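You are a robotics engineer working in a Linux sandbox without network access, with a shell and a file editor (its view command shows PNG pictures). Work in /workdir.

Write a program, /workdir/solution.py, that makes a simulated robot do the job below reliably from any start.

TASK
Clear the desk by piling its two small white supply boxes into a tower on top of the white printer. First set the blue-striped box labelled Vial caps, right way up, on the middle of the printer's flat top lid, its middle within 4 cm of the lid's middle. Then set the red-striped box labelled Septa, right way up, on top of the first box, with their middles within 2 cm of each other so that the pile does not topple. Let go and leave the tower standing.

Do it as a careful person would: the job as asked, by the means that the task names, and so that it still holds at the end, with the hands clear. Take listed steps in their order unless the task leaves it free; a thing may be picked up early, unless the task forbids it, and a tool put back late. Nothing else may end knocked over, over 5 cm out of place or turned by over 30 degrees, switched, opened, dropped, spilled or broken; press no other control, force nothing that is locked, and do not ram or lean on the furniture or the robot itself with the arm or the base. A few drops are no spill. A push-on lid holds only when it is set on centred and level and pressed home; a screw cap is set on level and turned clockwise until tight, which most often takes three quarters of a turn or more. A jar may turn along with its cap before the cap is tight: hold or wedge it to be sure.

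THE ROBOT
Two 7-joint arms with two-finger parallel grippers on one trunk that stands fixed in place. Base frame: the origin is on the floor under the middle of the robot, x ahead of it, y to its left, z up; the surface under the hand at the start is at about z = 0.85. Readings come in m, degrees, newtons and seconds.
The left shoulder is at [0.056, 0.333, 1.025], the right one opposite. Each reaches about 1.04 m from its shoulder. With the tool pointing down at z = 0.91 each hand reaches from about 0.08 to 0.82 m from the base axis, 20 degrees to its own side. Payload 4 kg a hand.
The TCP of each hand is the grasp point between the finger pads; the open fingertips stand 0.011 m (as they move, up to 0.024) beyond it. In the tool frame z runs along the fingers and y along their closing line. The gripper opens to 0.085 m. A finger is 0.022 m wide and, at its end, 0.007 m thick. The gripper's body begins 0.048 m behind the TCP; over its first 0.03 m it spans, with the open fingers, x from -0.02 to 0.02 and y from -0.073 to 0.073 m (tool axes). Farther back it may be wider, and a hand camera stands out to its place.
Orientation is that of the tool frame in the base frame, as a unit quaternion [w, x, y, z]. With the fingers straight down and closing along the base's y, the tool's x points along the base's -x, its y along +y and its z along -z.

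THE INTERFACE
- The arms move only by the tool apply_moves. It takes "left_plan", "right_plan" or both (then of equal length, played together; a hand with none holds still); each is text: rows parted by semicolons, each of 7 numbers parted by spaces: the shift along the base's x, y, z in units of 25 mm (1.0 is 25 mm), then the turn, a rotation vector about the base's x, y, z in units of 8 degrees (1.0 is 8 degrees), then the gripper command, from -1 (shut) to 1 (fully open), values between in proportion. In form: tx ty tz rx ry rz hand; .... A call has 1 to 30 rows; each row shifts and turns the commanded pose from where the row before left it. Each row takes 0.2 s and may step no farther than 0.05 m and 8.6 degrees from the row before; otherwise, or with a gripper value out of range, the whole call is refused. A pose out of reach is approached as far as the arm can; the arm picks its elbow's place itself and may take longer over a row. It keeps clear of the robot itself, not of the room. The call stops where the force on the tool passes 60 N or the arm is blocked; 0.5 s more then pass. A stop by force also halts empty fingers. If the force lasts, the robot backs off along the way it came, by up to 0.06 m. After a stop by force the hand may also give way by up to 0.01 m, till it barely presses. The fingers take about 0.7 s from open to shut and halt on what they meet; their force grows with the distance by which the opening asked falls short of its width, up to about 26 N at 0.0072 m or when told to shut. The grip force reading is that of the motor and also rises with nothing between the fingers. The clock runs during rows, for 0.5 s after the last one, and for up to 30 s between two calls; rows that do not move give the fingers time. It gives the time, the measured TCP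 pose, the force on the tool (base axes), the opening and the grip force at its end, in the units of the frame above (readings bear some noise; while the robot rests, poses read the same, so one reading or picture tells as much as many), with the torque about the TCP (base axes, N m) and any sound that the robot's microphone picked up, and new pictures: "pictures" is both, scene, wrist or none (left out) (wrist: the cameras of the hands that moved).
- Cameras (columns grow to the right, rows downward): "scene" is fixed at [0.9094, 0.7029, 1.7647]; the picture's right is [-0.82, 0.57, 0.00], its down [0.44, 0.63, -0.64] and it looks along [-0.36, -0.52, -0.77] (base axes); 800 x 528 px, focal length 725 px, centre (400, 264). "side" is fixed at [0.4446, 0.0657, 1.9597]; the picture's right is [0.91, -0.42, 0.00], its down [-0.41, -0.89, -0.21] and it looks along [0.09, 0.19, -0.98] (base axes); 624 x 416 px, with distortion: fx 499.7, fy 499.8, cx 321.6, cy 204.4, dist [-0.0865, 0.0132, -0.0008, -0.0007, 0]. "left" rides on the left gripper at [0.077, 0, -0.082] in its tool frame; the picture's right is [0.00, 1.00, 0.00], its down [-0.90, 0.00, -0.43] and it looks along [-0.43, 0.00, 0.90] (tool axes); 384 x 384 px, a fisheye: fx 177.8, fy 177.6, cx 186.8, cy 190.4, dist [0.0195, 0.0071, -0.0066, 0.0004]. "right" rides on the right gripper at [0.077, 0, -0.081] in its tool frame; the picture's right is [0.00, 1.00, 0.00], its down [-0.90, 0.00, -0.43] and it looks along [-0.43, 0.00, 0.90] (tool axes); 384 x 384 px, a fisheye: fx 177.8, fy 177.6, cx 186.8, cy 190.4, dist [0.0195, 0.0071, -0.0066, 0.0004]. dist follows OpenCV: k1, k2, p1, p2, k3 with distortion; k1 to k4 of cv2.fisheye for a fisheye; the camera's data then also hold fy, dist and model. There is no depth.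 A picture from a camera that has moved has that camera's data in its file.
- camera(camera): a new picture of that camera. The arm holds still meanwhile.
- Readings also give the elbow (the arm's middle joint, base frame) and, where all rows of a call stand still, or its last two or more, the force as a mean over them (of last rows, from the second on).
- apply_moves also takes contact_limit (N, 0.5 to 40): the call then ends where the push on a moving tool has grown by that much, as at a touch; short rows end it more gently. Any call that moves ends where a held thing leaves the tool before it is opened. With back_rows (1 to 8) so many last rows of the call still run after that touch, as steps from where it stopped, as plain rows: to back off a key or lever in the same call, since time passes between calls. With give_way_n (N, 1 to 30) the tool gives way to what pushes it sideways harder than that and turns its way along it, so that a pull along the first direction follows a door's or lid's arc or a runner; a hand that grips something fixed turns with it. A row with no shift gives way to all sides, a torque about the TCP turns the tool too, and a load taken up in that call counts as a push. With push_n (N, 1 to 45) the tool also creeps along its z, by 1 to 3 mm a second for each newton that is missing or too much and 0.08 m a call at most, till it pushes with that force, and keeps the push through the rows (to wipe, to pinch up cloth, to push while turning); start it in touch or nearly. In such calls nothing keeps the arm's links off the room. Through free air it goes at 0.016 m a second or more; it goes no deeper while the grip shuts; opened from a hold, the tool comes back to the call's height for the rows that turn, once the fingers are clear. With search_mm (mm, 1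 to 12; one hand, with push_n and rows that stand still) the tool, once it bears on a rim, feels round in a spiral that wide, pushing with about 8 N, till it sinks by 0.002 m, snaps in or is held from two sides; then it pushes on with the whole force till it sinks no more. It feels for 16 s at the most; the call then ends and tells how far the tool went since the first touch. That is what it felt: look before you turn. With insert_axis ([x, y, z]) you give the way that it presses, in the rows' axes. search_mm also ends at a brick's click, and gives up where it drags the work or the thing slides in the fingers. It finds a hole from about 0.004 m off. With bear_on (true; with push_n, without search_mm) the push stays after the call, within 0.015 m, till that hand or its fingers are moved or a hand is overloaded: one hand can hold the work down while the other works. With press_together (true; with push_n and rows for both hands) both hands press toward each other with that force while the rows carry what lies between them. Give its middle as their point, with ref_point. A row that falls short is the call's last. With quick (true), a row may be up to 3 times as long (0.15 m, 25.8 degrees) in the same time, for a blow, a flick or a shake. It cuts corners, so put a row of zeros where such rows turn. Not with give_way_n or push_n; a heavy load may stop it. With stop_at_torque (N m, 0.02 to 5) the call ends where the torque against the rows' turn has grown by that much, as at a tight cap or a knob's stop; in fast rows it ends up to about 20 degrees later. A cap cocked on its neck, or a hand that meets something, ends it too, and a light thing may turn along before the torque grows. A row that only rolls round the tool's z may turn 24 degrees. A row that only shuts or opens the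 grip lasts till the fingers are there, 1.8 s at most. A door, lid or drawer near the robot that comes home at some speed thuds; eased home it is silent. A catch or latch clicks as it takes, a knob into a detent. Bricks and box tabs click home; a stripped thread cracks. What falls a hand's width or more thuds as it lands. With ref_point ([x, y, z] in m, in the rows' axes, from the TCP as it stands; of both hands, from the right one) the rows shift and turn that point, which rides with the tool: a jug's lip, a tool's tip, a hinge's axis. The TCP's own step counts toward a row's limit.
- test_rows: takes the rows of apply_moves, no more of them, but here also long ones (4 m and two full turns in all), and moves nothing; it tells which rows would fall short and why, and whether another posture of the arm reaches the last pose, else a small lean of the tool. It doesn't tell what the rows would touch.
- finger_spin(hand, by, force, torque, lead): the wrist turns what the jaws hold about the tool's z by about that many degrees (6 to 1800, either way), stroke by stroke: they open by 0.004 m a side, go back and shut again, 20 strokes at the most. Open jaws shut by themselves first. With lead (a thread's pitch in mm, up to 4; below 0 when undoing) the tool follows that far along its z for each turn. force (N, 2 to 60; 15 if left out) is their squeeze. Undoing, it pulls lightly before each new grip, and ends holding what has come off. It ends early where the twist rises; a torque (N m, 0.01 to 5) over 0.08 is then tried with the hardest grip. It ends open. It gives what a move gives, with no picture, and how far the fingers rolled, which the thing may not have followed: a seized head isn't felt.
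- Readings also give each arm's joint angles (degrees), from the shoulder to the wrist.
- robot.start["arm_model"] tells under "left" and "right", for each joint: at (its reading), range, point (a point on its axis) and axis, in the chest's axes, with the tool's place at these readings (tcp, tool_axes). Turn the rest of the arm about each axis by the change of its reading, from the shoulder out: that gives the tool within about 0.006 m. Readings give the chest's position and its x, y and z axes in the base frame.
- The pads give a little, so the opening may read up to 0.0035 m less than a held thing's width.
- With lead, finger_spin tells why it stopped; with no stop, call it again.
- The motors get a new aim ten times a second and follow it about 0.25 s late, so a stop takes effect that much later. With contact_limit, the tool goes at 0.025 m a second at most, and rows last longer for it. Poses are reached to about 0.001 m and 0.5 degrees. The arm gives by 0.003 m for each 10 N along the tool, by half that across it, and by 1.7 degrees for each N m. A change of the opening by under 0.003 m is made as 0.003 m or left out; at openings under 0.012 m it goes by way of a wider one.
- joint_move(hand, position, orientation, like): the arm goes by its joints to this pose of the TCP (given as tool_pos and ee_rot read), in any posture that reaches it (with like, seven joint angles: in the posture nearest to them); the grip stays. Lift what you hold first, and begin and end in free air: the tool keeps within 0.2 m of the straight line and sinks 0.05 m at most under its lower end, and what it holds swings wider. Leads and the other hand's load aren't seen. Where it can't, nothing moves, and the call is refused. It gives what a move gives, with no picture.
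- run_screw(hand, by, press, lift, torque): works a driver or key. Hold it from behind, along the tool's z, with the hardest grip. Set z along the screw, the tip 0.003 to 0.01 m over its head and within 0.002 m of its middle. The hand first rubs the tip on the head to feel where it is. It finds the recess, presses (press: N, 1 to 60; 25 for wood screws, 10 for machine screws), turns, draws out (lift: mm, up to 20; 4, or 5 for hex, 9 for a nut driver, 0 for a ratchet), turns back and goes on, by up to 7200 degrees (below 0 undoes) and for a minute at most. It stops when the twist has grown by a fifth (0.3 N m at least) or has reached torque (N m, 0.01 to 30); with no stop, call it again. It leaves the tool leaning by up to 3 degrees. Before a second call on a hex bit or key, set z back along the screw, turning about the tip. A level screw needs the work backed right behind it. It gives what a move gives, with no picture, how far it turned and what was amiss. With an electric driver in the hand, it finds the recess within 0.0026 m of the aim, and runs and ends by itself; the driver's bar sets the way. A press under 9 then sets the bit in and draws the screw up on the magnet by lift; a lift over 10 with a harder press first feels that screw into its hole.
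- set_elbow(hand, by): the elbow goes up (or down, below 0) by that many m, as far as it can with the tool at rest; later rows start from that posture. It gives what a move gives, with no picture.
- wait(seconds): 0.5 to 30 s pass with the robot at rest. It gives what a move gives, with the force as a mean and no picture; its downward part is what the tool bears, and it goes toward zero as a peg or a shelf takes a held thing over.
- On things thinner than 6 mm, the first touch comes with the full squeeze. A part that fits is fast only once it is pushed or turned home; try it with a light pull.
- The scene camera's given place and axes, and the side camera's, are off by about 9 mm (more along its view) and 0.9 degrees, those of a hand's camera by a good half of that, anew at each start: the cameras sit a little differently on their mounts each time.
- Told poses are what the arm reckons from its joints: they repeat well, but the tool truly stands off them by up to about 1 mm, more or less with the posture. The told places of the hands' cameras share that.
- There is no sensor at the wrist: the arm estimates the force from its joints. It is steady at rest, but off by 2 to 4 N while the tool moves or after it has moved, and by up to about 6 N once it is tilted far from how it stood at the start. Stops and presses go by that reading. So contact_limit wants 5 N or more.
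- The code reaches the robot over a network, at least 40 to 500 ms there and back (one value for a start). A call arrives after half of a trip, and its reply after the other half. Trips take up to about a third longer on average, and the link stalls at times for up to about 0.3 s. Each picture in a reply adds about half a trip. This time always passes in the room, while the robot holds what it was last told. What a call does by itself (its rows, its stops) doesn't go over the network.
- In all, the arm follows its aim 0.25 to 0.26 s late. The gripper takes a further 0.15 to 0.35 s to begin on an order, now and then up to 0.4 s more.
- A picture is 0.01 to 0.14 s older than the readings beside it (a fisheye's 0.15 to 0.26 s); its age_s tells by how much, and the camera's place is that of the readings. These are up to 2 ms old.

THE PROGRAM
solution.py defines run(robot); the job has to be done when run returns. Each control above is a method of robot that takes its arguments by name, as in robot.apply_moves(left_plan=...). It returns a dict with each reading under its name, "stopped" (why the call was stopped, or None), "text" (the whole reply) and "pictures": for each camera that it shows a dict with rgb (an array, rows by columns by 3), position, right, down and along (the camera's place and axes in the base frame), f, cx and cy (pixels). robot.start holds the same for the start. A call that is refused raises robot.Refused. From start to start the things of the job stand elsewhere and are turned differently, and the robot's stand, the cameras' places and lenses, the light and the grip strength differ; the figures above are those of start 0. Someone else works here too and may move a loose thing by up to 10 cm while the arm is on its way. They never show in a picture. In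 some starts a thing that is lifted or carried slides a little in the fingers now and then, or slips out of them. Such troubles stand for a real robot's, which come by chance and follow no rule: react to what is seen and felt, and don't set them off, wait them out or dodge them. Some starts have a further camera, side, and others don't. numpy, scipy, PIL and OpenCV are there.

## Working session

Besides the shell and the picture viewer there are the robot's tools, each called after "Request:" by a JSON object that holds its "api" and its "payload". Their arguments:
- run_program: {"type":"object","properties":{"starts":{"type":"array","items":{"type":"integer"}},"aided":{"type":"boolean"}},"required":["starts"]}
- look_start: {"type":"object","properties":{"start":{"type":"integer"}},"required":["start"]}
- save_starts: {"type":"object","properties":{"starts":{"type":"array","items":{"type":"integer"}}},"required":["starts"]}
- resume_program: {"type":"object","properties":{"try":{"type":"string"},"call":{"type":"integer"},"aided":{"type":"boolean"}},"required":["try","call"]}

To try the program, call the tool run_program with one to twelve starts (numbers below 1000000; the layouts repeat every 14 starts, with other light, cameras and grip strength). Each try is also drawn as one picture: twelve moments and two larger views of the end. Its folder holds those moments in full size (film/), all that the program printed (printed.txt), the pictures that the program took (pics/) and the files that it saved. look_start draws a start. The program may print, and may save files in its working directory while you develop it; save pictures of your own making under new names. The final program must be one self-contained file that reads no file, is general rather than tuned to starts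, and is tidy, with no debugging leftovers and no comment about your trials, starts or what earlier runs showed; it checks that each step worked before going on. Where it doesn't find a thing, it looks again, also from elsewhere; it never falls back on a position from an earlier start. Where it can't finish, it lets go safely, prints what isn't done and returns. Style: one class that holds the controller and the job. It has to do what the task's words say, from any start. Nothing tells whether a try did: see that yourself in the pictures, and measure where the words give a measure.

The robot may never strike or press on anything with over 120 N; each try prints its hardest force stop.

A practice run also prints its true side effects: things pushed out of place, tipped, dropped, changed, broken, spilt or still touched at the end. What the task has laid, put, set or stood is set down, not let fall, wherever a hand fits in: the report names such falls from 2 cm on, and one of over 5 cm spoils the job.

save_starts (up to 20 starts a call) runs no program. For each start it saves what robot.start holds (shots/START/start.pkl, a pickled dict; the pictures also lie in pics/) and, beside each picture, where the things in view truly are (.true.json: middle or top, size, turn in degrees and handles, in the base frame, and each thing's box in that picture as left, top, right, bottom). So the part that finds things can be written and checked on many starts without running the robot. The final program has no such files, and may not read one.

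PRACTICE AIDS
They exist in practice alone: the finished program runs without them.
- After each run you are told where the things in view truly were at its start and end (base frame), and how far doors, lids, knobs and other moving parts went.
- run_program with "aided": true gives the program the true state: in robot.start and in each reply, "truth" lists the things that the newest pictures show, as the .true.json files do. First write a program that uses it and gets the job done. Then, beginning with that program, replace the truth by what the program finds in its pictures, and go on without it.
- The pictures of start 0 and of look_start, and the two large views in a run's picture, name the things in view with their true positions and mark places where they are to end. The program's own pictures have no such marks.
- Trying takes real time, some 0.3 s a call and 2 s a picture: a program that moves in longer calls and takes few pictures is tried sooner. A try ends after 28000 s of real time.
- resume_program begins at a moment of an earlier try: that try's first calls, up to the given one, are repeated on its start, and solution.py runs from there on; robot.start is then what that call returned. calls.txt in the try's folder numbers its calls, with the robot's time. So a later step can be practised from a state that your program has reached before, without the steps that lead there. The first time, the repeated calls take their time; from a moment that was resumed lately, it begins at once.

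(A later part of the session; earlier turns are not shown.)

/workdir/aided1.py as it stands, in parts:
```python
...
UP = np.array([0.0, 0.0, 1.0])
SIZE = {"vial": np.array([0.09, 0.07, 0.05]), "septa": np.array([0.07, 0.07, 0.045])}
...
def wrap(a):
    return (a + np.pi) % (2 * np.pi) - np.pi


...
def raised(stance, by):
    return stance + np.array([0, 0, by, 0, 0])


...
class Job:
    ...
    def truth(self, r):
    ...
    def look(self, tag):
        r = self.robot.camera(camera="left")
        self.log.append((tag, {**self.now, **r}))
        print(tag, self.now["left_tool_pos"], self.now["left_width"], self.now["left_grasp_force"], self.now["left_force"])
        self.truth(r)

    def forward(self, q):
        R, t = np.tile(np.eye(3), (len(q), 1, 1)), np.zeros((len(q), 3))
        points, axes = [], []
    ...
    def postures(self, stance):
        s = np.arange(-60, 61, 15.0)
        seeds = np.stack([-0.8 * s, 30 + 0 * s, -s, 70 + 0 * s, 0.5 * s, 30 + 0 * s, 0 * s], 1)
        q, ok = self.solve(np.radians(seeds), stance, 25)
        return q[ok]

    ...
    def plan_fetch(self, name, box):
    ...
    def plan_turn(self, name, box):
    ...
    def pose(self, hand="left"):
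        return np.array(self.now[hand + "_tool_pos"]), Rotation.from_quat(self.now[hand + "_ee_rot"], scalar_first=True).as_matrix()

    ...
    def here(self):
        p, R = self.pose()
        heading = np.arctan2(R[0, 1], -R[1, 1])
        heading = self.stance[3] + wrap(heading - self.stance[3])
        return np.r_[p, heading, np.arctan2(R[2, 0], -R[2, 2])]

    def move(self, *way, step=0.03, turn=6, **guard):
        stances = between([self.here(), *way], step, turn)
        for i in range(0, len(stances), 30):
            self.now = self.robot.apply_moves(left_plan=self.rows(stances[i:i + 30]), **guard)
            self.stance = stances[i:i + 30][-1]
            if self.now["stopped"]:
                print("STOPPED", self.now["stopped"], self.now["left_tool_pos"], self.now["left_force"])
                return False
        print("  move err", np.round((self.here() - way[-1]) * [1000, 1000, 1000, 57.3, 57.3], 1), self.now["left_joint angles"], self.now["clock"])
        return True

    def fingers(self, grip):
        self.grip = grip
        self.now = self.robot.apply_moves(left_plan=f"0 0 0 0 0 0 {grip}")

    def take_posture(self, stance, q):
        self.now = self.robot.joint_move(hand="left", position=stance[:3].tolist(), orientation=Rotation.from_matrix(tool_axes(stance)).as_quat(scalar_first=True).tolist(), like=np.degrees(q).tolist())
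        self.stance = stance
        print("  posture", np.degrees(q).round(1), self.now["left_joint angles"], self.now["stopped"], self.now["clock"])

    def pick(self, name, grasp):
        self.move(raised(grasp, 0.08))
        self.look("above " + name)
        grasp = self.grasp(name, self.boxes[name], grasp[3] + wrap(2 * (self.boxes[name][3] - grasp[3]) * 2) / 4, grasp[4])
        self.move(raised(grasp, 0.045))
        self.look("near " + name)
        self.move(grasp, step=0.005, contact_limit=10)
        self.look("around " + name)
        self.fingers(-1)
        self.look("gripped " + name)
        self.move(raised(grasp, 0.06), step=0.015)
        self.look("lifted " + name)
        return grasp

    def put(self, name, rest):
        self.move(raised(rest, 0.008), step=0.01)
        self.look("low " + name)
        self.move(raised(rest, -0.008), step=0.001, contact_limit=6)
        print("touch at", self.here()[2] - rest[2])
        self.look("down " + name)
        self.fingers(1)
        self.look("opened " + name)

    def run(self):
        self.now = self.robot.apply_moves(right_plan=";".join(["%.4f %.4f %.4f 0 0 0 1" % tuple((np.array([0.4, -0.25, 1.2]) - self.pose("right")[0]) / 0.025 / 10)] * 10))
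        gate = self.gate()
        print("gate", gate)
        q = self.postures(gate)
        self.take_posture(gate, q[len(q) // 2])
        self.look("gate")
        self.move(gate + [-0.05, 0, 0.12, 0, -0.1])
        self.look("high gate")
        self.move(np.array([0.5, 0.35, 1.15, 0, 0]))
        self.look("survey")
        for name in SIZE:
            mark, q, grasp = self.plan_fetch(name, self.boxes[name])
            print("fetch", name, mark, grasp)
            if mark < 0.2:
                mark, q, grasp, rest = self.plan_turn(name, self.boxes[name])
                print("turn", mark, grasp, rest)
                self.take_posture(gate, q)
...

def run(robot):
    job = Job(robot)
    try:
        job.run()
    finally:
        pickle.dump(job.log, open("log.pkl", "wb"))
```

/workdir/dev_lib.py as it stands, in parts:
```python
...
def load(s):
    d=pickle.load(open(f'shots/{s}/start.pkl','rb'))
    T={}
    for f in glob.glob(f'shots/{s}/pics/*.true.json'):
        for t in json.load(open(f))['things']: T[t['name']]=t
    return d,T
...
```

```bash
cd /workdir; python3 - <<'E'
s=open('aided1.py').read()
i=s.index('    def pick(self')
j=s.index('def run(robot)')
s=s[:i]+'''    def pick(self, name, grasp):
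        self.move(raised(grasp, 0.08))
        self.look("above " + name)
        grasp = self.grasp(name, self.boxes[name], grasp[3] + wrap(2 * (self.boxes[name][3] - grasp[3]) * 2) / 4, grasp[4])
        self.move(raised(grasp, 0.045))
        self.look("near " + name)
        self.move(grasp, step=0.005, contact_limit=10)
        self.fingers(0.0625 / 0.0425 - 1)
        if self.now["left_grasp_force"] < 18.5:
            self.fingers(0.0595 / 0.0425 - 1)
        self.look("gripped " + name)
        return grasp

    def carry(self, *way, **k):
        ok = self.move(*way, **k)
        if not ok or self.now["left_width"] < 0.066 or self.now["left_grasp_force"] < 10:
            print("LOST", self.now["left_tool_pos"], self.now["left_width"], self.now["left_grasp_force"], self.now["clock"], [l for l in self.now["text"].split("\\n") if "sound" in l])
            self.look("lost")
            self.fingers(1)
            self.move(np.r_[self.here()[:2], max(self.here()[2], 1.0) + 0.03, self.here()[3:]])
            self.look("lost2")
            raise LookupError

    def put(self, name, rest):
        self.carry(raised(rest, 0.015), step=0.01)
        self.move(raised(rest, -0.008), step=0.0015, contact_limit=6)
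        print("touch at", self.here()[2] - rest[2])
        self.look("down " + name)
        self.fingers(1)

    def run(self):
        self.now = self.robot.apply_moves(right_plan=";".join(["%.4f %.4f %.4f 0 0 0 1" % tuple((np.array([0.4, -0.25, 1.2]) - self.pose("right")[0]) / 0.025 / 10)] * 10))
        gate = self.gate()
        print("gate", gate)
        q = self.postures(gate)
        self.take_posture(gate + [-0.05, 0, 0.12, 0, -0.1], q[len(q) // 2])
        self.look("high gate")
        self.move(np.array([0.5, 0.35, 1.15, 0, 0]))
        self.look("survey")
        for name in SIZE:
          for attempt in range(4):
           try:
            mark, q, grasp = self.plan_fetch(name, self.boxes[name])
            print("fetch", name, mark, grasp)
            if mark < 0.2:
                mark, q, grasp, rest = self.plan_turn(name, self.boxes[name])
                print("turn", mark, grasp, rest)
                self.take_posture(gate, q)
                g2 = self.pick(name, grasp)
                rest[:2] += g2[:2] - grasp[:2]
                self.carry(raised(g2, 0.06), raised(rest, 0.06), step=0.015)
                self.put(name, rest)
                self.move(raised(rest, 0.15))
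                self.look("turned")
                mark, q, grasp = self.plan_fetch(name, self.boxes[name])
                print("fetch", name, mark, grasp)
            self.take_posture(gate, q)
            grasp = self.pick(name, grasp)
            self.carry(raised(grasp, 0.08), step=0.015)
            self.carry(gate, step=0.025)
            self.look("carried " + name)
            base = self.printer[:3] - [0.01, 0, 0] if name == "vial" else self.boxes["vial"][:3] + 0.025 * UP
            rest = self.grasp(name, base + SIZE[name][2] / 2 * UP, gate[3], gate[4])
            self.carry(np.r_[rest[:2], gate[2:]], step=0.025)
            self.look("over " + name)
            self.put(name, rest)
            self.move(rest + [-0.04, 0, 0.04, 0, 0], step=0.01)
            self.look("off " + name)
            self.move(gate + [0.1, 0, 0.04, 0, 0])
            self.look("back " + name)
            self.move(gate)
            break
           except LookupError:
            pass


'''+s[j:]
s=s.replace('''        self.truth(r)

    def forward''','''        self.truth(r)
        self.log[-1][1]["pictures"] = r["pictures"]

    def forward''')
s=s.replace('print("  move err"','0 and print("  move err"')
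s=s.replace('''        pickle.dump(job.log, open("log.pkl", "wb"))''','''        pickle.dump(job.log, open("log.pkl", "wb"))
        print("\\n" * 1500)''')
open('solution.py','w').write(s); open('aided2.py','w').write(s)
E
```

```text
(no output)
```

Request:
{"api": "run_program", "payload": {"starts": [0,2,3,5,6,7,8,9], "aided": true}}

```text
start 0: the program ran to its end; ended at 97 s after 51 calls; force stops 0; side effects: none; picture: runs/006_start0/film.png
truly, at the start (base frame, m): vial cap box middle [0.337, 0.416, 0.875], turned 120.0 degrees; printer top top [0.855, 0.262, 1.028], turned -90.0 degrees; septa box middle [0.427, 0.237, 0.872], turned -176.0 degrees; tablet jar cap middle [0.66, -0.07, 0.917], turned -85.0 degrees; tablet jar middle [0.66, -0.07, 0.886], turned -85.0 degrees; printer test key middle [0.79, 0.119, 1.03], slid to -0.0 (shut 0.0, open 0.002); printer power switch middle [0.729, 0.119, 0.914], turned to 36.0 degrees (shut 0.0, open 36.0); bottle-top dispenser piston middle [0.82, -0.19, 1.143], slid to -0.0 (shut 0.0, open 0.02); computer mouse middle [0.575, 0.537, 0.872], turned -85.0 degrees
truly, at the end (base frame, m): vial cap box middle [0.846, 0.261, 1.053], turned -5.0 degrees; printer top top [0.855, 0.262, 1.028], turned -90.0 degrees; septa box middle [0.847, 0.261, 1.1], turned -95.0 degrees; printer lid middle [0.84, 0.262, 1.014], turned to -0.0 degrees (shut 0.0, open 100.0); printer test key middle [0.79, 0.119, 1.03], slid to -0.0 (shut 0.0, open 0.002); paper stack middle [0.71, 0.262, 0.861], turned -90.0 degrees; printer power switch middle [0.729, 0.119, 0.914], turned to 36.0 degrees (shut 0.0, open 36.0); printer middle [0.748, 0.262, 0.939], turned -90.0 degrees; computer mouse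 middle [0.575, 0.537, 0.872], turned -85.0 degrees; mouse mat middle [0.595, 0.52, 0.851], turned -92.0 degrees; headspace vial middle [0.62, -0.338, 0.892], turned -90.0 degrees; crimp vial cap middle [0.62, -0.434, 0.926], turned -90.0 degrees; counting dish middle [0.605, -0.25, 0.859], turned -90.0 degrees; headspace vial middle [0.62, -0.386, 0.892], turned -90.0 degrees; tablet jar cap middle [0.66, -0.07, 0.917], turned -85.0 degrees; crimp vial middle [0.62, -0.434, 0.89], turned -90.0 degrees
truly, parts that move: printer test key slides from 0 (shut) to 2 (open) mm: -0 at the start, -0 to -0 on the way, -0 at the end; printer power switch turns from 0 (shut) to 36 (open) degrees: 36 at the start, 36 to 36 on the way, 36 at the end; bottle-top dispenser piston slides from 0 (shut) to 20 (open) mm: -0 at the start, -0 to -0 on the way, -0 at the end; printer lid turns from 0 (shut) to 100 (open) degrees: -0 at the start, -0 to -0 on the way, -0 at the end; keyboard print key slides from 0 (shut) to 2 (open) mm: -0 at the start, -0 to -0 on the way, -0 at the end
rried septa [0.6063, 0.2842, 1.1487] 0.0683 24.3 [0.1, -1.5, -0.3]
   truth vial [0.846, 0.261, 1.053] -5.0 0
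   truth septa [0.615, 0.283, 1.136] -95.0 2
over septa [0.8385, 0.2607, 1.1465] 0.0683 24.4 [0.5, -0.5, 0.3]
   truth vial [0.846, 0.261, 1.053] -5.0 0
   truth septa [0.847, 0.26, 1.134] -95.0 2
STOPPED stopped in row 11 (left hand): the force on the tool changed by as much as was asked; the commanded pose now lies on the row's line, as far along as the tool got [0.8386, 0.2621, 1.1135] [0.1, -0.7, 3.4]
touch at 0.006500000000000172
down septa [0.8386, 0.2621, 1.1135] 0.0683 25.1 [0.1, -0.7, 3.4]
   truth vial [0.846, 0.261, 1.053] -5.0 0
   truth septa [0.847, 0.261, 1.1] -95.0 0
off septa [0.7986, 0.2616, 1.1468] 0.0853 0.0 [1.4, -1.7, 1.0]
   truth vial [0.846, 0.261, 1.053] -5.0 0
   truth septa [0.847, 0.261, 1.1] -95.0 0
back septa [0.7057, 0.2837, 1.1881] 0.0853 0.1 [0.4, -2.2, 0.7]
   truth vial [0.846, 0.261, 1.053] -5.0 0
   truth septa [0.847, 0.261, 1.1] -95.0 0

start 2: the program ran to its end; ended at 104 s after 63 calls; force stops 0; side effects: none; picture: runs/006_start2/film.png
truly, at the start (base frame, m): vial cap box middle [0.299, 0.588, 0.875], turned 58.0 degrees; printer top top [0.805, 0.362, 1.028], turned -90.0 degrees; septa box middle [0.326, 0.283, 0.872], turned 158.0 degrees; tablet jar cap middle [0.61, 0.03, 0.917], turned -85.0 degrees; tablet jar middle [0.61, 0.03, 0.886], turned -85.0 degrees; bottle-top dispenser piston middle [0.77, -0.09, 1.143], slid to -0.0 (shut 0.0, open 0.02); counting dish middle [0.555, -0.15, 0.859], turned -90.0 degrees; printer test key middle [0.74, 0.219, 1.03], slid to -0.0 (shut 0.0, open 0.002); printer power switch middle [0.679, 0.219, 0.914], turned to 36.0 degrees (shut 0.0, open 36.0)
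truly, at the end (base frame, m): vial cap box middle [0.796, 0.361, 1.053], turned -178.0 degrees; printer top top [0.805, 0.362, 1.028], turned -90.0 degrees; septa box middle [0.796, 0.361, 1.1], turned -88.0 degrees; printer test key middle [0.74, 0.219, 1.03], slid to -0.0 (shut 0.0, open 0.002); printer lid middle [0.79, 0.362, 1.014], turned to -0.0 degrees (shut 0.0, open 100.0); printer power switch middle [0.679, 0.219, 0.914], turned to 36.0 degrees (shut 0.0, open 36.0); paper stack middle [0.66, 0.362, 0.861], turned -90.0 degrees; crimp vial cap middle [0.57, -0.334, 0.926], turned -90.0 degrees; printer middle [0.698, 0.362, 0.939], turned -90.0 degrees; headspace vial middle [0.57, -0.238, 0.892], turned -90.0 degrees; headspace vial middle [0.57, -0.286, 0.892], turned -90.0 degrees; crimp vial middle [0.57, -0.334, 0.89], turned -90.0 degrees; headspace rack middle [0.57, -0.31, 0.867], turned -90.0 degrees; counting dish middle [0.555, -0.15, 0.859], turned -90.0 degrees; tablet jar cap middle [0.61, 0.03, 0.917], turned -85.0 degrees; mouse mat middle [0.545, 0.62, 0.851], turned -92.0 degrees
truly, parts that move: bottle-top dispenser piston slides from 0 (shut) to 20 (open) mm: -0 at the start, -0 to -0 on the way, -0 at the end; printer test key slides from 0 (shut) to 2 (open) mm: -0 at the start, -0 to -0 on the way, -0 at the end; printer power switch turns from 0 (shut) to 36 (open) degrees: 36 at the start, 36 to 36 on the way, 36 at the end; printer lid turns from 0 (shut) to 100 (open) degrees: -0 at the start, -0 to -0 on the way, -0 at the end; keyboard print key slides from 0 (shut) to 2 (open) mm: -0 at the start, -0 to -0 on the way, -0 at the end; keyboard stop key slides from 0 (shut) to 2 (open) mm: -0 at the start, -0 to -0 on the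 way, -0 at the end; keyboard run key slides from 0 (shut) to 2 (open) mm: -0 at the start, -0 to -0 on the way, -0 at the end
  truth septa [0.326, 0.283, 0.872] 158.0 0
gripped septa [0.3289, 0.2901, 0.8793] 0.0689 20.4 [1.8, 1.2, 0.8]
   truth vial [0.796, 0.361, 1.053] -178.0 0
   truth septa [0.327, 0.283, 0.872] 158.0 0
carried septa [0.5559, 0.3517, 1.1486] 0.0689 20.7 [1.8, -1.4, -0.4]
   truth vial [0.796, 0.361, 1.053] -178.0 0
   truth septa [0.564, 0.351, 1.142] -88.0 0
over septa [0.7884, 0.3601, 1.1476] 0.0689 20.8 [1.0, 0.7, -1.0]
   truth vial [0.796, 0.361, 1.053] -178.0 0
   truth septa [0.797, 0.36, 1.141] -88.0 0
touch at -0.0003999999999997339
down septa [0.7884, 0.3614, 1.1066] 0.0689 20.5 [1.7, 1.0, 6.4]
   truth vial [0.796, 0.361, 1.053] -178.0 0
   truth septa [0.797, 0.361, 1.1] -88.0 0
off septa [0.7482, 0.36, 1.1411] 0.0853 0.2 [2.1, 0.3, -0.6]
   truth vial [0.796, 0.361, 1.053] -178.0 0
   truth septa [0.796, 0.361, 1.1] -88.0 0
back septa [0.6556, 0.353, 1.1875] 0.0853 0.0 [1.7, -0.8, -0.3]
   truth vial [0.796, 0.361, 1.053] -178.0 0
   truth septa [0.796, 0.361, 1.1] -88.0 0

start 3: the program ran to its end; ended at 136 s after 63 calls; force stops 0; side effects: none; picture: runs/006_start3/film.png
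truly, at the start (base frame, m): vial cap box middle [0.359, 0.431, 0.875], turned -177.0 degrees; printer top top [0.855, 0.262, 1.028], turned -90.0 degrees; septa box middle [0.434, 0.186, 0.872], turned -101.0 degrees; tablet jar cap middle [0.66, -0.07, 0.917], turned -85.0 degrees; printer test key middle [0.79, 0.119, 1.03], slid to -0.0 (shut 0.0, open 0.002); tablet jar middle [0.66, -0.07, 0.886], turned -85.0 degrees; printer power switch middle [0.729, 0.119, 0.914], turned to 36.0 degrees (shut 0.0, open 36.0); computer mouse middle [0.575, 0.537, 0.872], turned -85.0 degrees; mouse mat middle [0.595, 0.52, 0.851], turned -92.0 degrees; bottle-top dispenser piston middle [0.82, -0.19, 1.143], slid to -0.0 (shut 0.0, open 0.02)
truly, at the end (base frame, m): vial cap box middle [0.846, 0.262, 1.053], turned -5.0 degrees; printer top top [0.855, 0.262, 1.028], turned -90.0 degrees; septa box middle [0.846, 0.262, 1.1], turned -5.0 degrees; printer lid middle [0.84, 0.262, 1.014], turned to -0.0 degrees (shut 0.0, open 100.0); printer test key middle [0.79, 0.119, 1.03], slid to -0.0 (shut 0.0, open 0.002); paper stack middle [0.71, 0.262, 0.861], turned -90.0 degrees; printer power switch middle [0.729, 0.119, 0.914], turned to 36.0 degrees (shut 0.0, open 36.0); printer middle [0.748, 0.262, 0.939], turned -90.0 degrees; computer mouse middle [0.575, 0.537, 0.872], turned -85.0 degrees; mouse mat middle [0.595, 0.52, 0.851], turned -92.0 degrees; headspace vial middle [0.62, -0.338, 0.892], turned -90.0 degrees; crimp vial cap middle [0.62, -0.434, 0.926], turned -90.0 degrees; counting dish middle [0.605, -0.25, 0.859], turned -90.0 degrees; headspace vial middle [0.62, -0.386, 0.892], turned -90.0 degrees; tablet jar cap middle [0.66, -0.07, 0.917],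 turned -85.0 degrees; crimp vial middle [0.62, -0.434, 0.89], turned -90.0 degrees
truly, parts that move: printer test key slides from 0 (shut) to 2 (open) mm: -0 at the start, -0 to -0 on the way, -0 at the end; printer power switch turns from 0 (shut) to 36 (open) degrees: 36 at the start, 36 to 36 on the way, 36 at the end; bottle-top dispenser piston slides from 0 (shut) to 20 (open) mm: -0 at the start, -0 to -0 on the way, -0 at the end; printer lid turns from 0 (shut) to 100 (open) degrees: -0 at the start, -0 to -0 on the way, -0 at the end; keyboard print key slides from 0 (shut) to 2 (open) mm: -0 at the start, -0 to -0 on the way, -0 at the end; keyboard stop key slides from 0 (shut) to 2 (open) mm: -0 at the start, -0 to -0 on the way, -0 at the end
arried septa [0.6072, 0.2849, 1.1479] 0.0688 21.8 [1.6, -1.3, -4.4]
   truth vial [0.846, 0.262, 1.053] -5.0 0
   truth septa [0.616, 0.284, 1.142] -5.0 0
over septa [0.838, 0.2627, 1.1475] 0.0688 22.5 [0.3, 0.0, -1.0]
   truth vial [0.846, 0.262, 1.053] -5.0 0
   truth septa [0.847, 0.262, 1.142] -5.0 0
STOPPED stopped in row 16 (left hand): the force on the tool changed by as much as was asked; the commanded pose now lies on the row's line, as far along as the tool got [0.8375, 0.2627, 1.1062] [0.2, -0.7, 0.2]
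touch at -0.0007999999999996898
down septa [0.8375, 0.2627, 1.1062] 0.0688 21.8 [0.2, -0.7, 0.2]
   truth vial [0.846, 0.262, 1.053] -5.0 0
   truth septa [0.847, 0.262, 1.1] -5.0 0
off septa [0.798, 0.2619, 1.1479] 0.0852 0.0 [0.2, -1.1, -1.1]
   truth vial [0.846, 0.262, 1.053] -5.0 0
   truth septa [0.846, 0.262, 1.1] -5.0 0
back septa [0.7055, 0.2849, 1.1876] 0.0852 0.2 [-1.7, -0.1, -0.9]
   truth vial [0.846, 0.262, 1.053] -5.0 0
   truth septa [0.846, 0.262, 1.1] -5.0 0

start 5: the program ran to its end; ended at 98 s after 62 calls; force stops 0; side effects: none; picture: runs/006_start5/film.png
truly, at the start (base frame, m): vial cap box middle [0.482, 0.344, 0.875], turned -145.0 degrees; printer top top [0.905, 0.262, 1.028], turned -90.0 degrees; septa box middle [0.427, 0.197, 0.872], turned -180.0 degrees; tablet jar cap middle [0.71, -0.07, 0.917], turned -85.0 degrees; tablet jar middle [0.71, -0.07, 0.886], turned -85.0 degrees; printer test key middle [0.84, 0.119, 1.03], slid to -0.0 (shut 0.0, open 0.002); computer mouse middle [0.625, 0.537, 0.872], turned -85.0 degrees; printer power switch middle [0.779, 0.119, 0.914], turned to 36.0 degrees (shut 0.0, open 36.0); mouse mat middle [0.645, 0.52, 0.851], turned -92.0 degrees
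truly, at the end (base frame, m): vial cap box middle [0.895, 0.262, 1.053], turned 175.0 degrees; printer top top [0.905, 0.262, 1.028], turned -90.0 degrees; septa box middle [0.895, 0.261, 1.1], turned -95.0 degrees; printer lid middle [0.89, 0.262, 1.014], turned to -0.0 degrees (shut 0.0, open 100.0); printer test key middle [0.84, 0.119, 1.03], slid to -0.0 (shut 0.0, open 0.002); paper stack middle [0.76, 0.262, 0.861], turned -90.0 degrees; printer power switch middle [0.779, 0.119, 0.914], turned to 36.0 degrees (shut 0.0, open 36.0); printer middle [0.798, 0.262, 0.939], turned -90.0 degrees; computer mouse middle [0.625, 0.537, 0.872], turned -85.0 degrees; mouse mat middle [0.645, 0.52, 0.851], turned -92.0 degrees; headspace vial middle [0.67, -0.338, 0.892], turned -90.0 degrees; tablet jar cap middle [0.71, -0.07, 0.917], turned -85.0 degrees; crimp vial cap middle [0.67, -0.434, 0.926], turned -90.0 degrees; counting dish middle [0.655, -0.25, 0.859], turned -90.0 degrees; headspace vial middle [0.67, -0.386, 0.892], turned -90.0 degrees; tablet jar middle [0.71, -0.07, 0.886], turned -85.0 degrees
truly, parts that move: printer test key slides from 0 (shut) to 2 (open) mm: -0 at the start, -0 to -0 on the way, -0 at the end; printer power switch turns from 0 (shut) to 36 (open) degrees: 36 at the start, 36 to 36 on the way, 36 at the end; printer lid turns from 0 (shut) to 100 (open) degrees: -0 at the start, -0 to -0 on the way, -0 at the end; keyboard print key slides from 0 (shut) to 2 (open) mm: -0 at the start, -0 to -0 on the way, -0 at the end
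ied septa [0.6555, 0.2828, 1.1474] 0.0684 23.6 [0.0, 2.3, 1.0]
   truth vial [0.895, 0.262, 1.053] 175.0 0
   truth septa [0.666, 0.282, 1.129] -94.0 3
over septa [0.8854, 0.264, 1.1486] 0.0684 23.4 [-0.7, 1.5, 0.4]
   truth vial [0.895, 0.262, 1.053] 175.0 0
   truth septa [0.895, 0.262, 1.131] -95.0 2
STOPPED stopped in row 6 (left hand): the force on the tool changed by as much as was asked; the commanded pose now lies on the row's line, as far along as the tool got [0.885, 0.2618, 1.1201] [-2.9, 2.2, 1.2]
touch at 0.013100000000000334
down septa [0.885, 0.2618, 1.1201] 0.0684 23.3 [-2.9, 2.2, 1.2]
   truth vial [0.895, 0.262, 1.053] 175.0 0
   truth septa [0.895, 0.261, 1.102] -95.0 2
off septa [0.8449, 0.2623, 1.1471] 0.0853 0.0 [-1.8, 0.7, 2.4]
   truth vial [0.895, 0.262, 1.053] 175.0 0
   truth septa [0.895, 0.261, 1.1] -95.0 0
back septa [0.7561, 0.2834, 1.1885] 0.0853 0.1 [-1.6, 1.2, 1.5]
   truth vial [0.895, 0.262, 1.053] 175.0 0
   truth septa [0.895, 0.261, 1.1] -95.0 0

start 6: the program ran to its end; ended at 88 s after 49 calls; force stops 0; side effects: none; picture: runs/006_start6/film.png
truly, at the start (base frame, m): vial cap box middle [0.482, 0.462, 0.875], turned 155.0 degrees; printer top top [0.955, 0.312, 1.028], turned -90.0 degrees; septa box middle [0.476, 0.277, 0.872], turned 14.0 degrees; tablet jar cap middle [0.76, -0.02, 0.917], turned -85.0 degrees; tablet jar middle [0.76, -0.02, 0.886], turned -85.0 degrees
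truly, at the end (base frame, m): vial cap box middle [0.944, 0.312, 1.053], turned 179.0 degrees; printer top top [0.955, 0.312, 1.028], turned -90.0 degrees; septa box middle [0.943, 0.312, 1.1], turned -91.0 degrees; printer test key middle [0.89, 0.169, 1.03], slid to -0.0 (shut 0.0, open 0.002); printer lid middle [0.94, 0.312, 1.014], turned to -0.0 degrees (shut 0.0, open 100.0); printer power switch middle [0.829, 0.169, 0.914], turned to 36.0 degrees (shut 0.0, open 36.0); paper stack middle [0.81, 0.312, 0.861], turned -90.0 degrees; printer middle [0.848, 0.312, 0.939], turned -90.0 degrees; mouse mat middle [0.695, 0.57, 0.851], turned -92.0 degrees; computer mouse middle [0.675, 0.587, 0.872], turned -85.0 degrees; tablet jar cap middle [0.76, -0.02, 0.917], turned -85.0 degrees; tablet jar middle [0.76, -0.02, 0.886], turned -85.0 degrees; crimp vial cap middle [0.72, -0.384, 0.926], turned -90.0 degrees; headspace vial middle [0.72, -0.288, 0.892], turned -90.0 degrees
truly, parts that move: printer test key slides from 0 (shut) to 2 (open) mm: -0 at the start, -0 to -0 on the way, -0 at the end; printer lid turns from 0 (shut) to 100 (open) degrees: -0 at the start, -0 to -0 on the way, -0 at the end; printer power switch turns from 0 (shut) to 36 (open) degrees: 36 at the start, 36 to 36 on the way, 36 at the end; keyboard print key slides from 0 (shut) to 2 (open) mm: -0 at the start, -0 to -0 on the way, -0 at the end; keyboard stop key slides from 0 (shut) to 2 (open) mm: -0 at the start, -0 to -0 on the way, -0 at the end
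a [0.7056, 0.3181, 1.1471] 0.0688 22.4 [-0.4, 0.0, -4.9]
   truth vial [0.944, 0.312, 1.053] 178.0 0
   truth septa [0.716, 0.318, 1.14] -91.0 0
over septa [0.9346, 0.3109, 1.1484] 0.0684 22.6 [-0.9, 0.4, -3.8]
   truth vial [0.944, 0.312, 1.053] 178.0 0
   truth septa [0.945, 0.311, 1.139] -91.0 0
STOPPED stopped in row 14 (left hand): the force on the tool changed by as much as was asked; the commanded pose now lies on the row's line, as far along as the tool got [0.9325, 0.3127, 1.1095] [1.3, 0.4, -3.2]
touch at 0.0025000000000001688
down septa [0.9325, 0.3127, 1.1095] 0.0684 22.5 [1.3, 0.4, -3.2]
   truth vial [0.944, 0.312, 1.053] 179.0 0
   truth septa [0.943, 0.312, 1.1] -91.0 0
off septa [0.8932, 0.3131, 1.1471] 0.0851 0.2 [-0.7, -2.0, -3.1]
   truth vial [0.944, 0.312, 1.053] 179.0 0
   truth septa [0.943, 0.312, 1.1] -91.0 0
back septa [0.8053, 0.3177, 1.1876] 0.0851 0.1 [0.1, -1.1, -0.8]
   truth vial [0.944, 0.312, 1.053] 179.0 0
   truth septa [0.943, 0.312, 1.1] -91.0 0

start 7: the program ran to its end; ended at 142 s after 82 calls; force stops 0; side effects: none; picture: runs/006_start7/film.png
truly, at the start (base frame, m): vial cap box middle [0.441, 0.461, 0.875], turned 171.0 degrees; printer top top [0.905, 0.262, 1.028], turned -90.0 degrees; septa box middle [0.386, 0.177, 0.872], turned -140.0 degrees; tablet jar cap middle [0.71, -0.07, 0.917], turned -85.0 degrees; tablet jar middle [0.71, -0.07, 0.886], turned -85.0 degrees; printer test key middle [0.84, 0.119, 1.03], slid to -0.0 (shut 0.0, open 0.002); printer power switch middle [0.779, 0.119, 0.914], turned to 36.0 degrees (shut 0.0, open 36.0); computer mouse middle [0.625, 0.537, 0.872], turned -85.0 degrees
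truly, at the end (base frame, m): vial cap box middle [0.895, 0.262, 1.053], turned -6.0 degrees; printer top top [0.905, 0.262, 1.028], turned -90.0 degrees; septa box middle [0.897, 0.262, 1.1], turned -5.0 degrees; printer lid middle [0.89, 0.262, 1.014], turned to -0.0 degrees (shut 0.0, open 100.0); printer test key middle [0.84, 0.119, 1.03], slid to -0.0 (shut 0.0, open 0.002); paper stack middle [0.76, 0.262, 0.861], turned -90.0 degrees; printer power switch middle [0.779, 0.119, 0.914], turned to 36.0 degrees (shut 0.0, open 36.0); printer middle [0.798, 0.262, 0.939], turned -90.0 degrees; computer mouse middle [0.625, 0.537, 0.872], turned -85.0 degrees; mouse mat middle [0.645, 0.52, 0.851], turned -92.0 degrees; headspace vial middle [0.67, -0.338, 0.892], turned -90.0 degrees; tablet jar cap middle [0.71, -0.07, 0.917], turned -85.0 degrees; crimp vial cap middle [0.67, -0.434, 0.926], turned -90.0 degrees; counting dish middle [0.655, -0.25, 0.859], turned -90.0 degrees; headspace vial middle [0.67, -0.386, 0.892], turned -90.0 degrees; tablet jar middle [0.71, -0.07, 0.886], turned -85.0 degrees
truly, parts that move: printer test key slides from 0 (shut) to 2 (open) mm: -0 at the start, -0 to -0 on the way, -0 at the end; printer power switch turns from 0 (shut) to 36 (open) degrees: 36 at the start, 36 to 36 on the way, 36 at the end; printer lid turns from 0 (shut) to 100 (open) degrees: -0 at the start, -0 to -0 on the way, -0 at the end; keyboard print key slides from 0 (shut) to 2 (open) mm: -0 at the start, -0 to -0 on the way, -0 at the end; keyboard stop key slides from 0 (shut) to 2 (open) mm: -0 at the start, -0 to -0 on the way, -0 at the end; instrument bench seventh top drawer slides from 0 (shut) to 380 (open) mm: 0 at the start, 0 to 0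 on the way, 0 at the end; keyboard run key slides from 0 (shut) to 2 (open) mm: -0 at the start, -0 to -0 on the way, -0 at the end; instrument bench seventh medium drawer slides from 0 (shut) to 380 (open) mm: 0 at the start, 0 to 0 on the way, 0 at the end
carried septa [0.6579, 0.284, 1.1468] 0.0688 22.7 [-0.7, -1.2, 0.0]
   truth vial [0.895, 0.262, 1.053] -5.0 0
   truth septa [0.669, 0.283, 1.141] -6.0 0
over septa [0.8845, 0.2628, 1.1492] 0.0685 22.7 [0.9, -0.1, -2.0]
   truth vial [0.895, 0.262, 1.053] -5.0 0
   truth septa [0.896, 0.262, 1.138] -5.0 1
STOPPED stopped in row 11 (left hand): the force on the tool changed by as much as was asked; the commanded pose now lies on the row's line, as far along as the tool got [0.886, 0.2627, 1.1114] [1.2, -0.3, 2.2]
touch at 0.0044000000000001815
down septa [0.886, 0.2627, 1.1114] 0.0685 22.8 [1.2, -0.3, 2.2]
   truth vial [0.895, 0.262, 1.053] -6.0 0
   truth septa [0.897, 0.262, 1.101] -5.0 1
off septa [0.845, 0.2623, 1.1467] 0.0853 0.1 [0.8, -0.8, -1.2]
   truth vial [0.895, 0.262, 1.053] -6.0 0
   truth septa [0.897, 0.262, 1.1] -5.0 0
back septa [0.7549, 0.2839, 1.1875] 0.0853 0.0 [0.3, -0.6, -0.7]
   truth vial [0.895, 0.262, 1.053] -6.0 0
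   truth septa [0.897, 0.262, 1.1] -5.0 0

start 8: the program ran to its end; ended at 131 s after 78 calls; force stops 0; side effects: none; picture: runs/006_start8/film.png
truly, at the start (base frame, m): vial cap box middle [0.419, 0.397, 0.875], turned 28.0 degrees; printer top top [0.905, 0.262, 1.028], turned -90.0 degrees; septa box middle [0.491, 0.208, 0.872], turned 177.0 degrees
truly, at the end (base frame, m): vial cap box middle [0.894, 0.262, 1.053], turned 175.0 degrees; printer top top [0.905, 0.262, 1.028], turned -90.0 degrees; septa box middle [0.895, 0.262, 1.1], turned -95.0 degrees; printer lid middle [0.89, 0.262, 1.014], turned to -0.0 degrees (shut 0.0, open 100.0); printer test key middle [0.84, 0.119, 1.03], slid to -0.0 (shut 0.0, open 0.002); paper stack middle [0.76, 0.262, 0.861], turned -90.0 degrees; printer power switch middle [0.779, 0.119, 0.914], turned to 36.0 degrees (shut 0.0, open 36.0); printer middle [0.798, 0.262, 0.939], turned -90.0 degrees; computer mouse middle [0.625, 0.537, 0.872], turned -85.0 degrees; mouse mat middle [0.645, 0.52, 0.851], turned -92.0 degrees; headspace vial middle [0.67, -0.338, 0.892], turned -90.0 degrees; tablet jar cap middle [0.71, -0.07, 0.917], turned -85.0 degrees; crimp vial cap middle [0.67, -0.434, 0.926], turned -90.0 degrees; counting dish middle [0.655, -0.25, 0.859], turned -90.0 degrees; headspace vial middle [0.67, -0.386, 0.892], turned -90.0 degrees; tablet jar middle [0.71, -0.07, 0.886], turned -85.0 degrees
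truly, parts that move: printer test key slides from 0 (shut) to 2 (open) mm: -0 at the start, -0 to -0 on the way, -0 at the end; printer lid turns from 0 (shut) to 100 (open) degrees: -0 at the start, -0 to -0 on the way, -0 at the end; printer power switch turns from 0 (shut) to 36 (open) degrees: 36 at the start, 36 to 36 on the way, 36 at the end; keyboard print key slides from 0 (shut) to 2 (open) mm: -0 at the start, -0 to -0 on the way, -0 at the end; instrument bench seventh medium drawer slides from 0 (shut) to 380 (open) mm: 0 at the start, 0 to 0 on the way, 0 at the end
ta [0.6564, 0.2835, 1.1473] 0.0688 19.7 [0.9, -1.8, -2.8]
   truth vial [0.895, 0.262, 1.053] 175.0 0
   truth septa [0.666, 0.282, 1.141] -95.0 0
over septa [0.8853, 0.2631, 1.1482] 0.0688 19.8 [0.0, -2.3, -1.6]
   truth vial [0.895, 0.262, 1.053] 175.0 0
   truth septa [0.895, 0.262, 1.142] -95.0 0
STOPPED stopped in row 15 (left hand): the force on the tool changed by as much as was asked; the commanded pose now lies on the row's line, as far along as the tool got [0.8849, 0.263, 1.1069] [1.2, -2.6, 1.3]
touch at -9.999999999976694e-05
down septa [0.8849, 0.263, 1.1069] 0.0688 19.5 [1.2, -2.6, 1.3]
   truth vial [0.894, 0.262, 1.053] 175.0 0
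   truth septa [0.895, 0.262, 1.1] -95.0 0
off septa [0.8454, 0.2631, 1.1467] 0.0852 0.1 [1.5, -1.3, -1.9]
   truth vial [0.894, 0.262, 1.053] 175.0 0
   truth septa [0.895, 0.262, 1.1] -95.0 0
back septa [0.7552, 0.2827, 1.1892] 0.0852 0.1 [0.5, -2.0, -0.6]
   truth vial [0.894, 0.262, 1.053] 175.0 0
   truth septa [0.895, 0.262, 1.1] -95.0 0

start 9: the program ran to its end; ended at 138 s after 76 calls; force stops 0; side effects: none; picture: runs/006_start9/film.png
truly, at the start (base frame, m): vial cap box middle [0.44, 0.367, 0.875], turned -85.0 degrees; printer top top [0.905, 0.262, 1.028], turned -90.0 degrees; septa box middle [0.443, 0.245, 0.872], turned 82.0 degrees; tablet jar cap middle [0.71, -0.07, 0.917], turned -85.0 degrees; tablet jar middle [0.71, -0.07, 0.886], turned -85.0 degrees; printer test key middle [0.84, 0.119, 1.03], slid to -0.0 (shut 0.0, open 0.002); printer power switch middle [0.779, 0.119, 0.914], turned to 36.0 degrees (shut 0.0, open 36.0)
truly, at the end (base frame, m): vial cap box middle [0.893, 0.262, 1.053], turned 175.0 degrees; printer top top [0.905, 0.262, 1.028], turned -90.0 degrees; septa box middle [0.892, 0.262, 1.1], turned -5.0 degrees; printer lid middle [0.89, 0.262, 1.014], turned to -0.0 degrees (shut 0.0, open 100.0); printer test key middle [0.84, 0.119, 1.03], slid to -0.0 (shut 0.0, open 0.002); paper stack middle [0.76, 0.262, 0.861], turned -90.0 degrees; printer power switch middle [0.779, 0.119, 0.914], turned to 36.0 degrees (shut 0.0, open 36.0); printer middle [0.798, 0.262, 0.939], turned -90.0 degrees; computer mouse middle [0.625, 0.537, 0.872], turned -85.0 degrees; mouse mat middle [0.645, 0.52, 0.851], turned -92.0 degrees; headspace vial middle [0.67, -0.338, 0.892], turned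 -90.0 degrees; tablet jar cap middle [0.71, -0.07, 0.917], turned -85.0 degrees; crimp vial cap middle [0.67, -0.434, 0.926], turned -90.0 degrees; counting dish middle [0.655, -0.25, 0.859], turned -90.0 degrees; headspace vial middle [0.67, -0.386, 0.892], turned -90.0 degrees; tablet jar middle [0.71, -0.07, 0.886], turned -85.0 degrees
truly, parts that move: printer test key slides from 0 (shut) to 2 (open) mm: -0 at the start, -0 to -0 on the way, -0 at the end; printer power switch turns from 0 (shut) to 36 (open) degrees: 36 at the start, 36 to 36 on the way, 36 at the end; printer lid turns from 0 (shut) to 100 (open) degrees: -0 at the start, -0 to -0 on the way, -0 at the end; keyboard print key slides from 0 (shut) to 2 (open) mm: -0 at the start, -0 to -0 on the way, -0 at the end
  truth septa [0.469, 0.256, 0.872] 92.0 0
gripped septa [0.4692, 0.2459, 0.8793] 0.0688 23.6 [-1.3, 0.2, 1.2]
   truth vial [0.893, 0.262, 1.053] 175.0 0
   truth septa [0.469, 0.256, 0.872] 92.0 0
carried septa [0.6569, 0.2818, 1.1488] 0.0685 23.5 [-0.6, -1.5, -1.2]
   truth vial [0.893, 0.262, 1.053] 175.0 0
   truth septa [0.667, 0.281, 1.142] -4.0 0
over septa [0.8826, 0.2621, 1.1474] 0.0685 23.4 [-1.1, -0.1, -0.6]
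   truth vial [0.893, 0.262, 1.053] 175.0 0
   truth septa [0.893, 0.262, 1.141] -4.0 0
touch at -9.999999999976694e-05
down septa [0.8823, 0.2625, 1.1069] 0.0688 23.9 [-0.2, -0.4, 6.2]
   truth vial [0.893, 0.262, 1.053] 175.0 0
   truth septa [0.893, 0.262, 1.1] -5.0 0
off septa [0.8434, 0.2622, 1.1407] 0.0851 0.0 [-0.9, -0.7, -1.3]
   truth vial [0.893, 0.262, 1.053] 175.0 0
   truth septa [0.892, 0.262, 1.1] -5.0 0
back septa [0.7565, 0.2817, 1.1872] 0.0851 0.0 [-0.2, -3.2, -1.2]
   truth vial [0.893, 0.262, 1.053] 175.0 0
   truth septa [0.892, 0.262, 1.1] -5.0 0
```

```bash
cd /workdir; for s in 0 2 3 5 6 7 8 9; do echo == $s; awk '/truth/{printf "%s", " |" substr($0,9,50); next} NF{printf "\n%s", substr($0,1,130)}' runs/006_start$s/printed.txt | grep -E "^(LOST|lost|STOPPED.*left the|turn |touch)" | cut -c1-200; done
cat > t1.py <<'E'
import pickle,numpy as np
from scipy.spatial.transform import Rotation as Rot
for s in [0,2,3,5,6,7,8,9]:
    L=pickle.load(open(f'runs/006_start{s}/log.pkl','rb')); prev={}; out=[]
    for tag,r in L:
        T={t['name'].split()[0]:t for t in r['truth'] if t['name'] in('vial cap box','septa box')}
        for n,t in T.items():
            held=tag.split()[0] in('carried','over','down') and tag.endswith(n)
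            if n in prev and not held and prev[n][1]==0 and np.linalg.norm(np.subtract(t['centre'],prev[n][0]))>0.01 and not tag.startswith('lost'): out.append(f"{n} MOVED by {np.round(np.subtract(t['centre'],prev[n][0]),3)} at '{tag}' t={r['clock']}")
            prev[n]=(t['centre'],held)
            if held and tag[0]!='d' : out.append(f"{tag[:6]}{n[0]} dz{(t['centre'][2]-r['left_tool_pos'][2])*1000:.0f} t{t['tilt']}")
    print(s,'; '.join(out))
E
python3 t1.py
```

```text
== 0
touch at 0.000500000000000167
touch at 0.006500000000000172
== 2
LOST [0.3072, 0.6032, 0.9627] 0.0608 0.1 29.2 []
lost [0.3072, 0.6032, 0.9627] 0.0608 0.1 [1.1, -1.8, -1.3] | vial [0.323, 0.639, 0.875] 60.0 0 | septa [0.326, 0.283, 0.872] 158.0 0
lost2 [0.307, 0.6027, 1.0303] 0.0853 0.1 [0.4, -0.1, 1.4] | vial [0.323, 0.639, 0.875] 60.0 0 | septa [0.326, 0.283, 0.872] 158.0 0
touch at 0.000300000000000189
touch at -0.0003999999999997339
== 3
LOST [0.3755, 0.4338, 0.9589] 0.06 0.0 37.1 []
lost [0.3755, 0.4338, 0.9589] 0.06 0.0 [-0.2, -0.6, -3.4] | vial [0.394, 0.385, 0.875] -177.0 0 | septa [0.434, 0.186, 0.872] -101.0 0
lost2 [0.3752, 0.4341, 1.0308] 0.0848 0.0 [-0.3, -1.2, -2.5] | vial [0.394, 0.385, 0.875] -177.0 0 | septa [0.434, 0.186, 0.872] -101.0 0
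touch at 0.0052000000000000934
touch at -0.0007999999999996898
== 5
turn 1.2952164311412329 [ 0.482       0.344       0.884      -2.53072742  0.17453293] [ 0.482       0.344       0.884      -1.5427
STOPPED stopped in row 14 (left hand): the held thing left the tool; the commanded pose is now the measured one [0.4819, 0.3441, 0
LOST [0.4819, 0.3441, 0.9434] 0.0623 0.1 31.2 []
lost [0.4819, 0.3441, 0.9434] 0.0623 0.1 [-0.1, -0.2, -1.1] | vial [0.482, 0.343, 0.875] -102.0 0 | septa [0.427, 0.197, 0.872] -180.0 0
lost2 [0.4812, 0.3435, 1.03] 0.0853 0.0 [-0.8, -1.0, -0.7] | vial [0.482, 0.343, 0.875] -102.0 0 | septa [0.427, 0.197, 0.872] -180.0 0
touch at 0.011500000000000066
touch at 0.013100000000000334
== 6
touch at 0.007300000000000084
touch at 0.0025000000000001688
== 7
turn 1.3443341608573562 [0.441      0.461      0.884      2.98451302 0.17453293] [0.441      0.461      0.884      1.88893207 0.17
LOST [0.4408, 0.4608, 0.9428] 0.0595 0.2 34.0 []
lost [0.4408, 0.4608, 0.9428] 0.0595 0.2 [-1.3, -0.5, -1.5] | vial [0.413, 0.539, 0.875] 173.0 0 | septa [0.386, 0.177, 0.872] -140.0 0
lost2 [0.4412, 0.4606, 1.031] 0.0853 0.1 [-1.0, -0.1, -1.4] | vial [0.413, 0.539, 0.875] 173.0 0 | septa [0.386, 0.177, 0.872] -140.0 0
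turn 1.489035100080025 [0.413      0.539      0.884      3.01941961 0.17453293] [0.413      0.539      0.884      2.09314583 0.174
touch at 0.0047000000000000375
touch at 0.000400000000000178
touch at 0.0044000000000001815
== 8
turn 1.168235745758612 [ 0.419       0.397       0.884      -2.65290046  0.17453293] [ 0.419       0.397       0.884      -1.39618
LOST [0.4192, 0.3961, 0.9441] 0.06 0.0 32.6 []
lost [0.4192, 0.3961, 0.9441] 0.06 0.0 [1.0, -1.6, 1.2] | vial [0.429, 0.286, 0.875] 21.0 0 | septa [0.491, 0.208, 0.872] 177.0 0
lost2 [0.4189, 0.396, 1.0302] 0.0848 0.1 [0.7, -1.7, 0.0] | vial [0.429, 0.286, 0.875] 21.0 0 | septa [0.491, 0.208, 0.872] 177.0 0
turn -0.3495311084051229 [ 0.429       0.286       0.884      -2.77507351  0.17453293] [ 0.429       0.286       0.884      -1.695
touch at 0.0008000000000000229
touch at 2.220446049250313e-16
touch at -9.999999999976694e-05
== 9
touch at 0.01450000000000018
STOPPED stopped in row 6 (left hand): the held thing left the tool; the commanded pose is now the measured one [0.4431, 0.2542, 0.
LOST [0.4431, 0.2542, 0.959] 0.0627 0.1 67.1 []
lost [0.4431, 0.2542, 0.959] 0.0627 0.1 [0.7, -2.8, -2.3] | vial [0.893, 0.262, 1.053] 175.0 0 | septa [0.442, 0.247, 0.872] 83.0 0
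lost2 [0.4428, 0.2542, 1.031] 0.0851 0.1 [-0.8, -0.7, -2.9] | vial [0.893, 0.262, 1.053] 175.0 0 | septa [0.442, 0.247, 0.872] 83.0 0
STOPPED stopped in row 4 (left hand): the held thing left the tool; the commanded pose is now the measured one [0.4932, 0.2625, 1.
LOST [0.4932, 0.2625, 1.0033] 0.0627 0.3 92.2 []
lost [0.4932, 0.2625, 1.0033] 0.0627 0.3 [0.0, -1.5, -1.3] | vial [0.893, 0.262, 1.053] 175.0 0 | septa [0.469, 0.256, 0.872] 92.0 0
lost2 [0.493, 0.2626, 1.0332] 0.0848 0.1 [-0.4, -1.4, -0.2] | vial [0.893, 0.262, 1.053] 175.0 0 | septa [0.469, 0.256, 0.872] 92.0 0
touch at -9.999999999976694e-05
0 carriev dz-10 t0; over vv dz-9 t1; carries dz-13 t2; over ss dz-13 t2
2 vial MOVED by [0.019 0.056 0.   ] at 'near vial' t=21.8; carriev dz-9 t0; over vv dz-9 t0; carries dz-7 t0; over ss dz-7 t0
3 vial MOVED by [ 0.041 -0.061  0.   ] at 'near vial' t=28.6; vial MOVED by [-0.005  0.015  0.   ] at 'gripped vial' t=34.6; carriev dz-14 t4; over vv dz-14 t4; carries dz-6 t0; over ss dz-6 t0
5 carriev dz-17 t6; over vv dz-16 t6; carries dz-18 t3; over ss dz-18 t2
6 carriev dz-11 t2; over vv dz-14 t4; carries dz-7 t0; over ss dz-9 t0
7 vial MOVED by [-0.013  0.04   0.   ] at 'near vial' t=26.0; vial MOVED by [-0.015  0.029  0.012] at 'gripped vial' t=30.6; carriev dz-10 t0; over vv dz-9 t0; carries dz-6 t0; over ss dz-11 t1
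8 vial MOVED by [ 0.007 -0.09   0.   ] at 'near vial' t=24.2; vial MOVED by [ 0.003 -0.02   0.   ] at 'gripped vial' t=28.8; carriev dz-9 t0; over vv dz-9 t0; carries dz-6 t0; over ss dz-6 t0
9 carriev dz-14 t3; over vv dz-19 t7; carries dz-7 t0; over ss dz-6 t0
```

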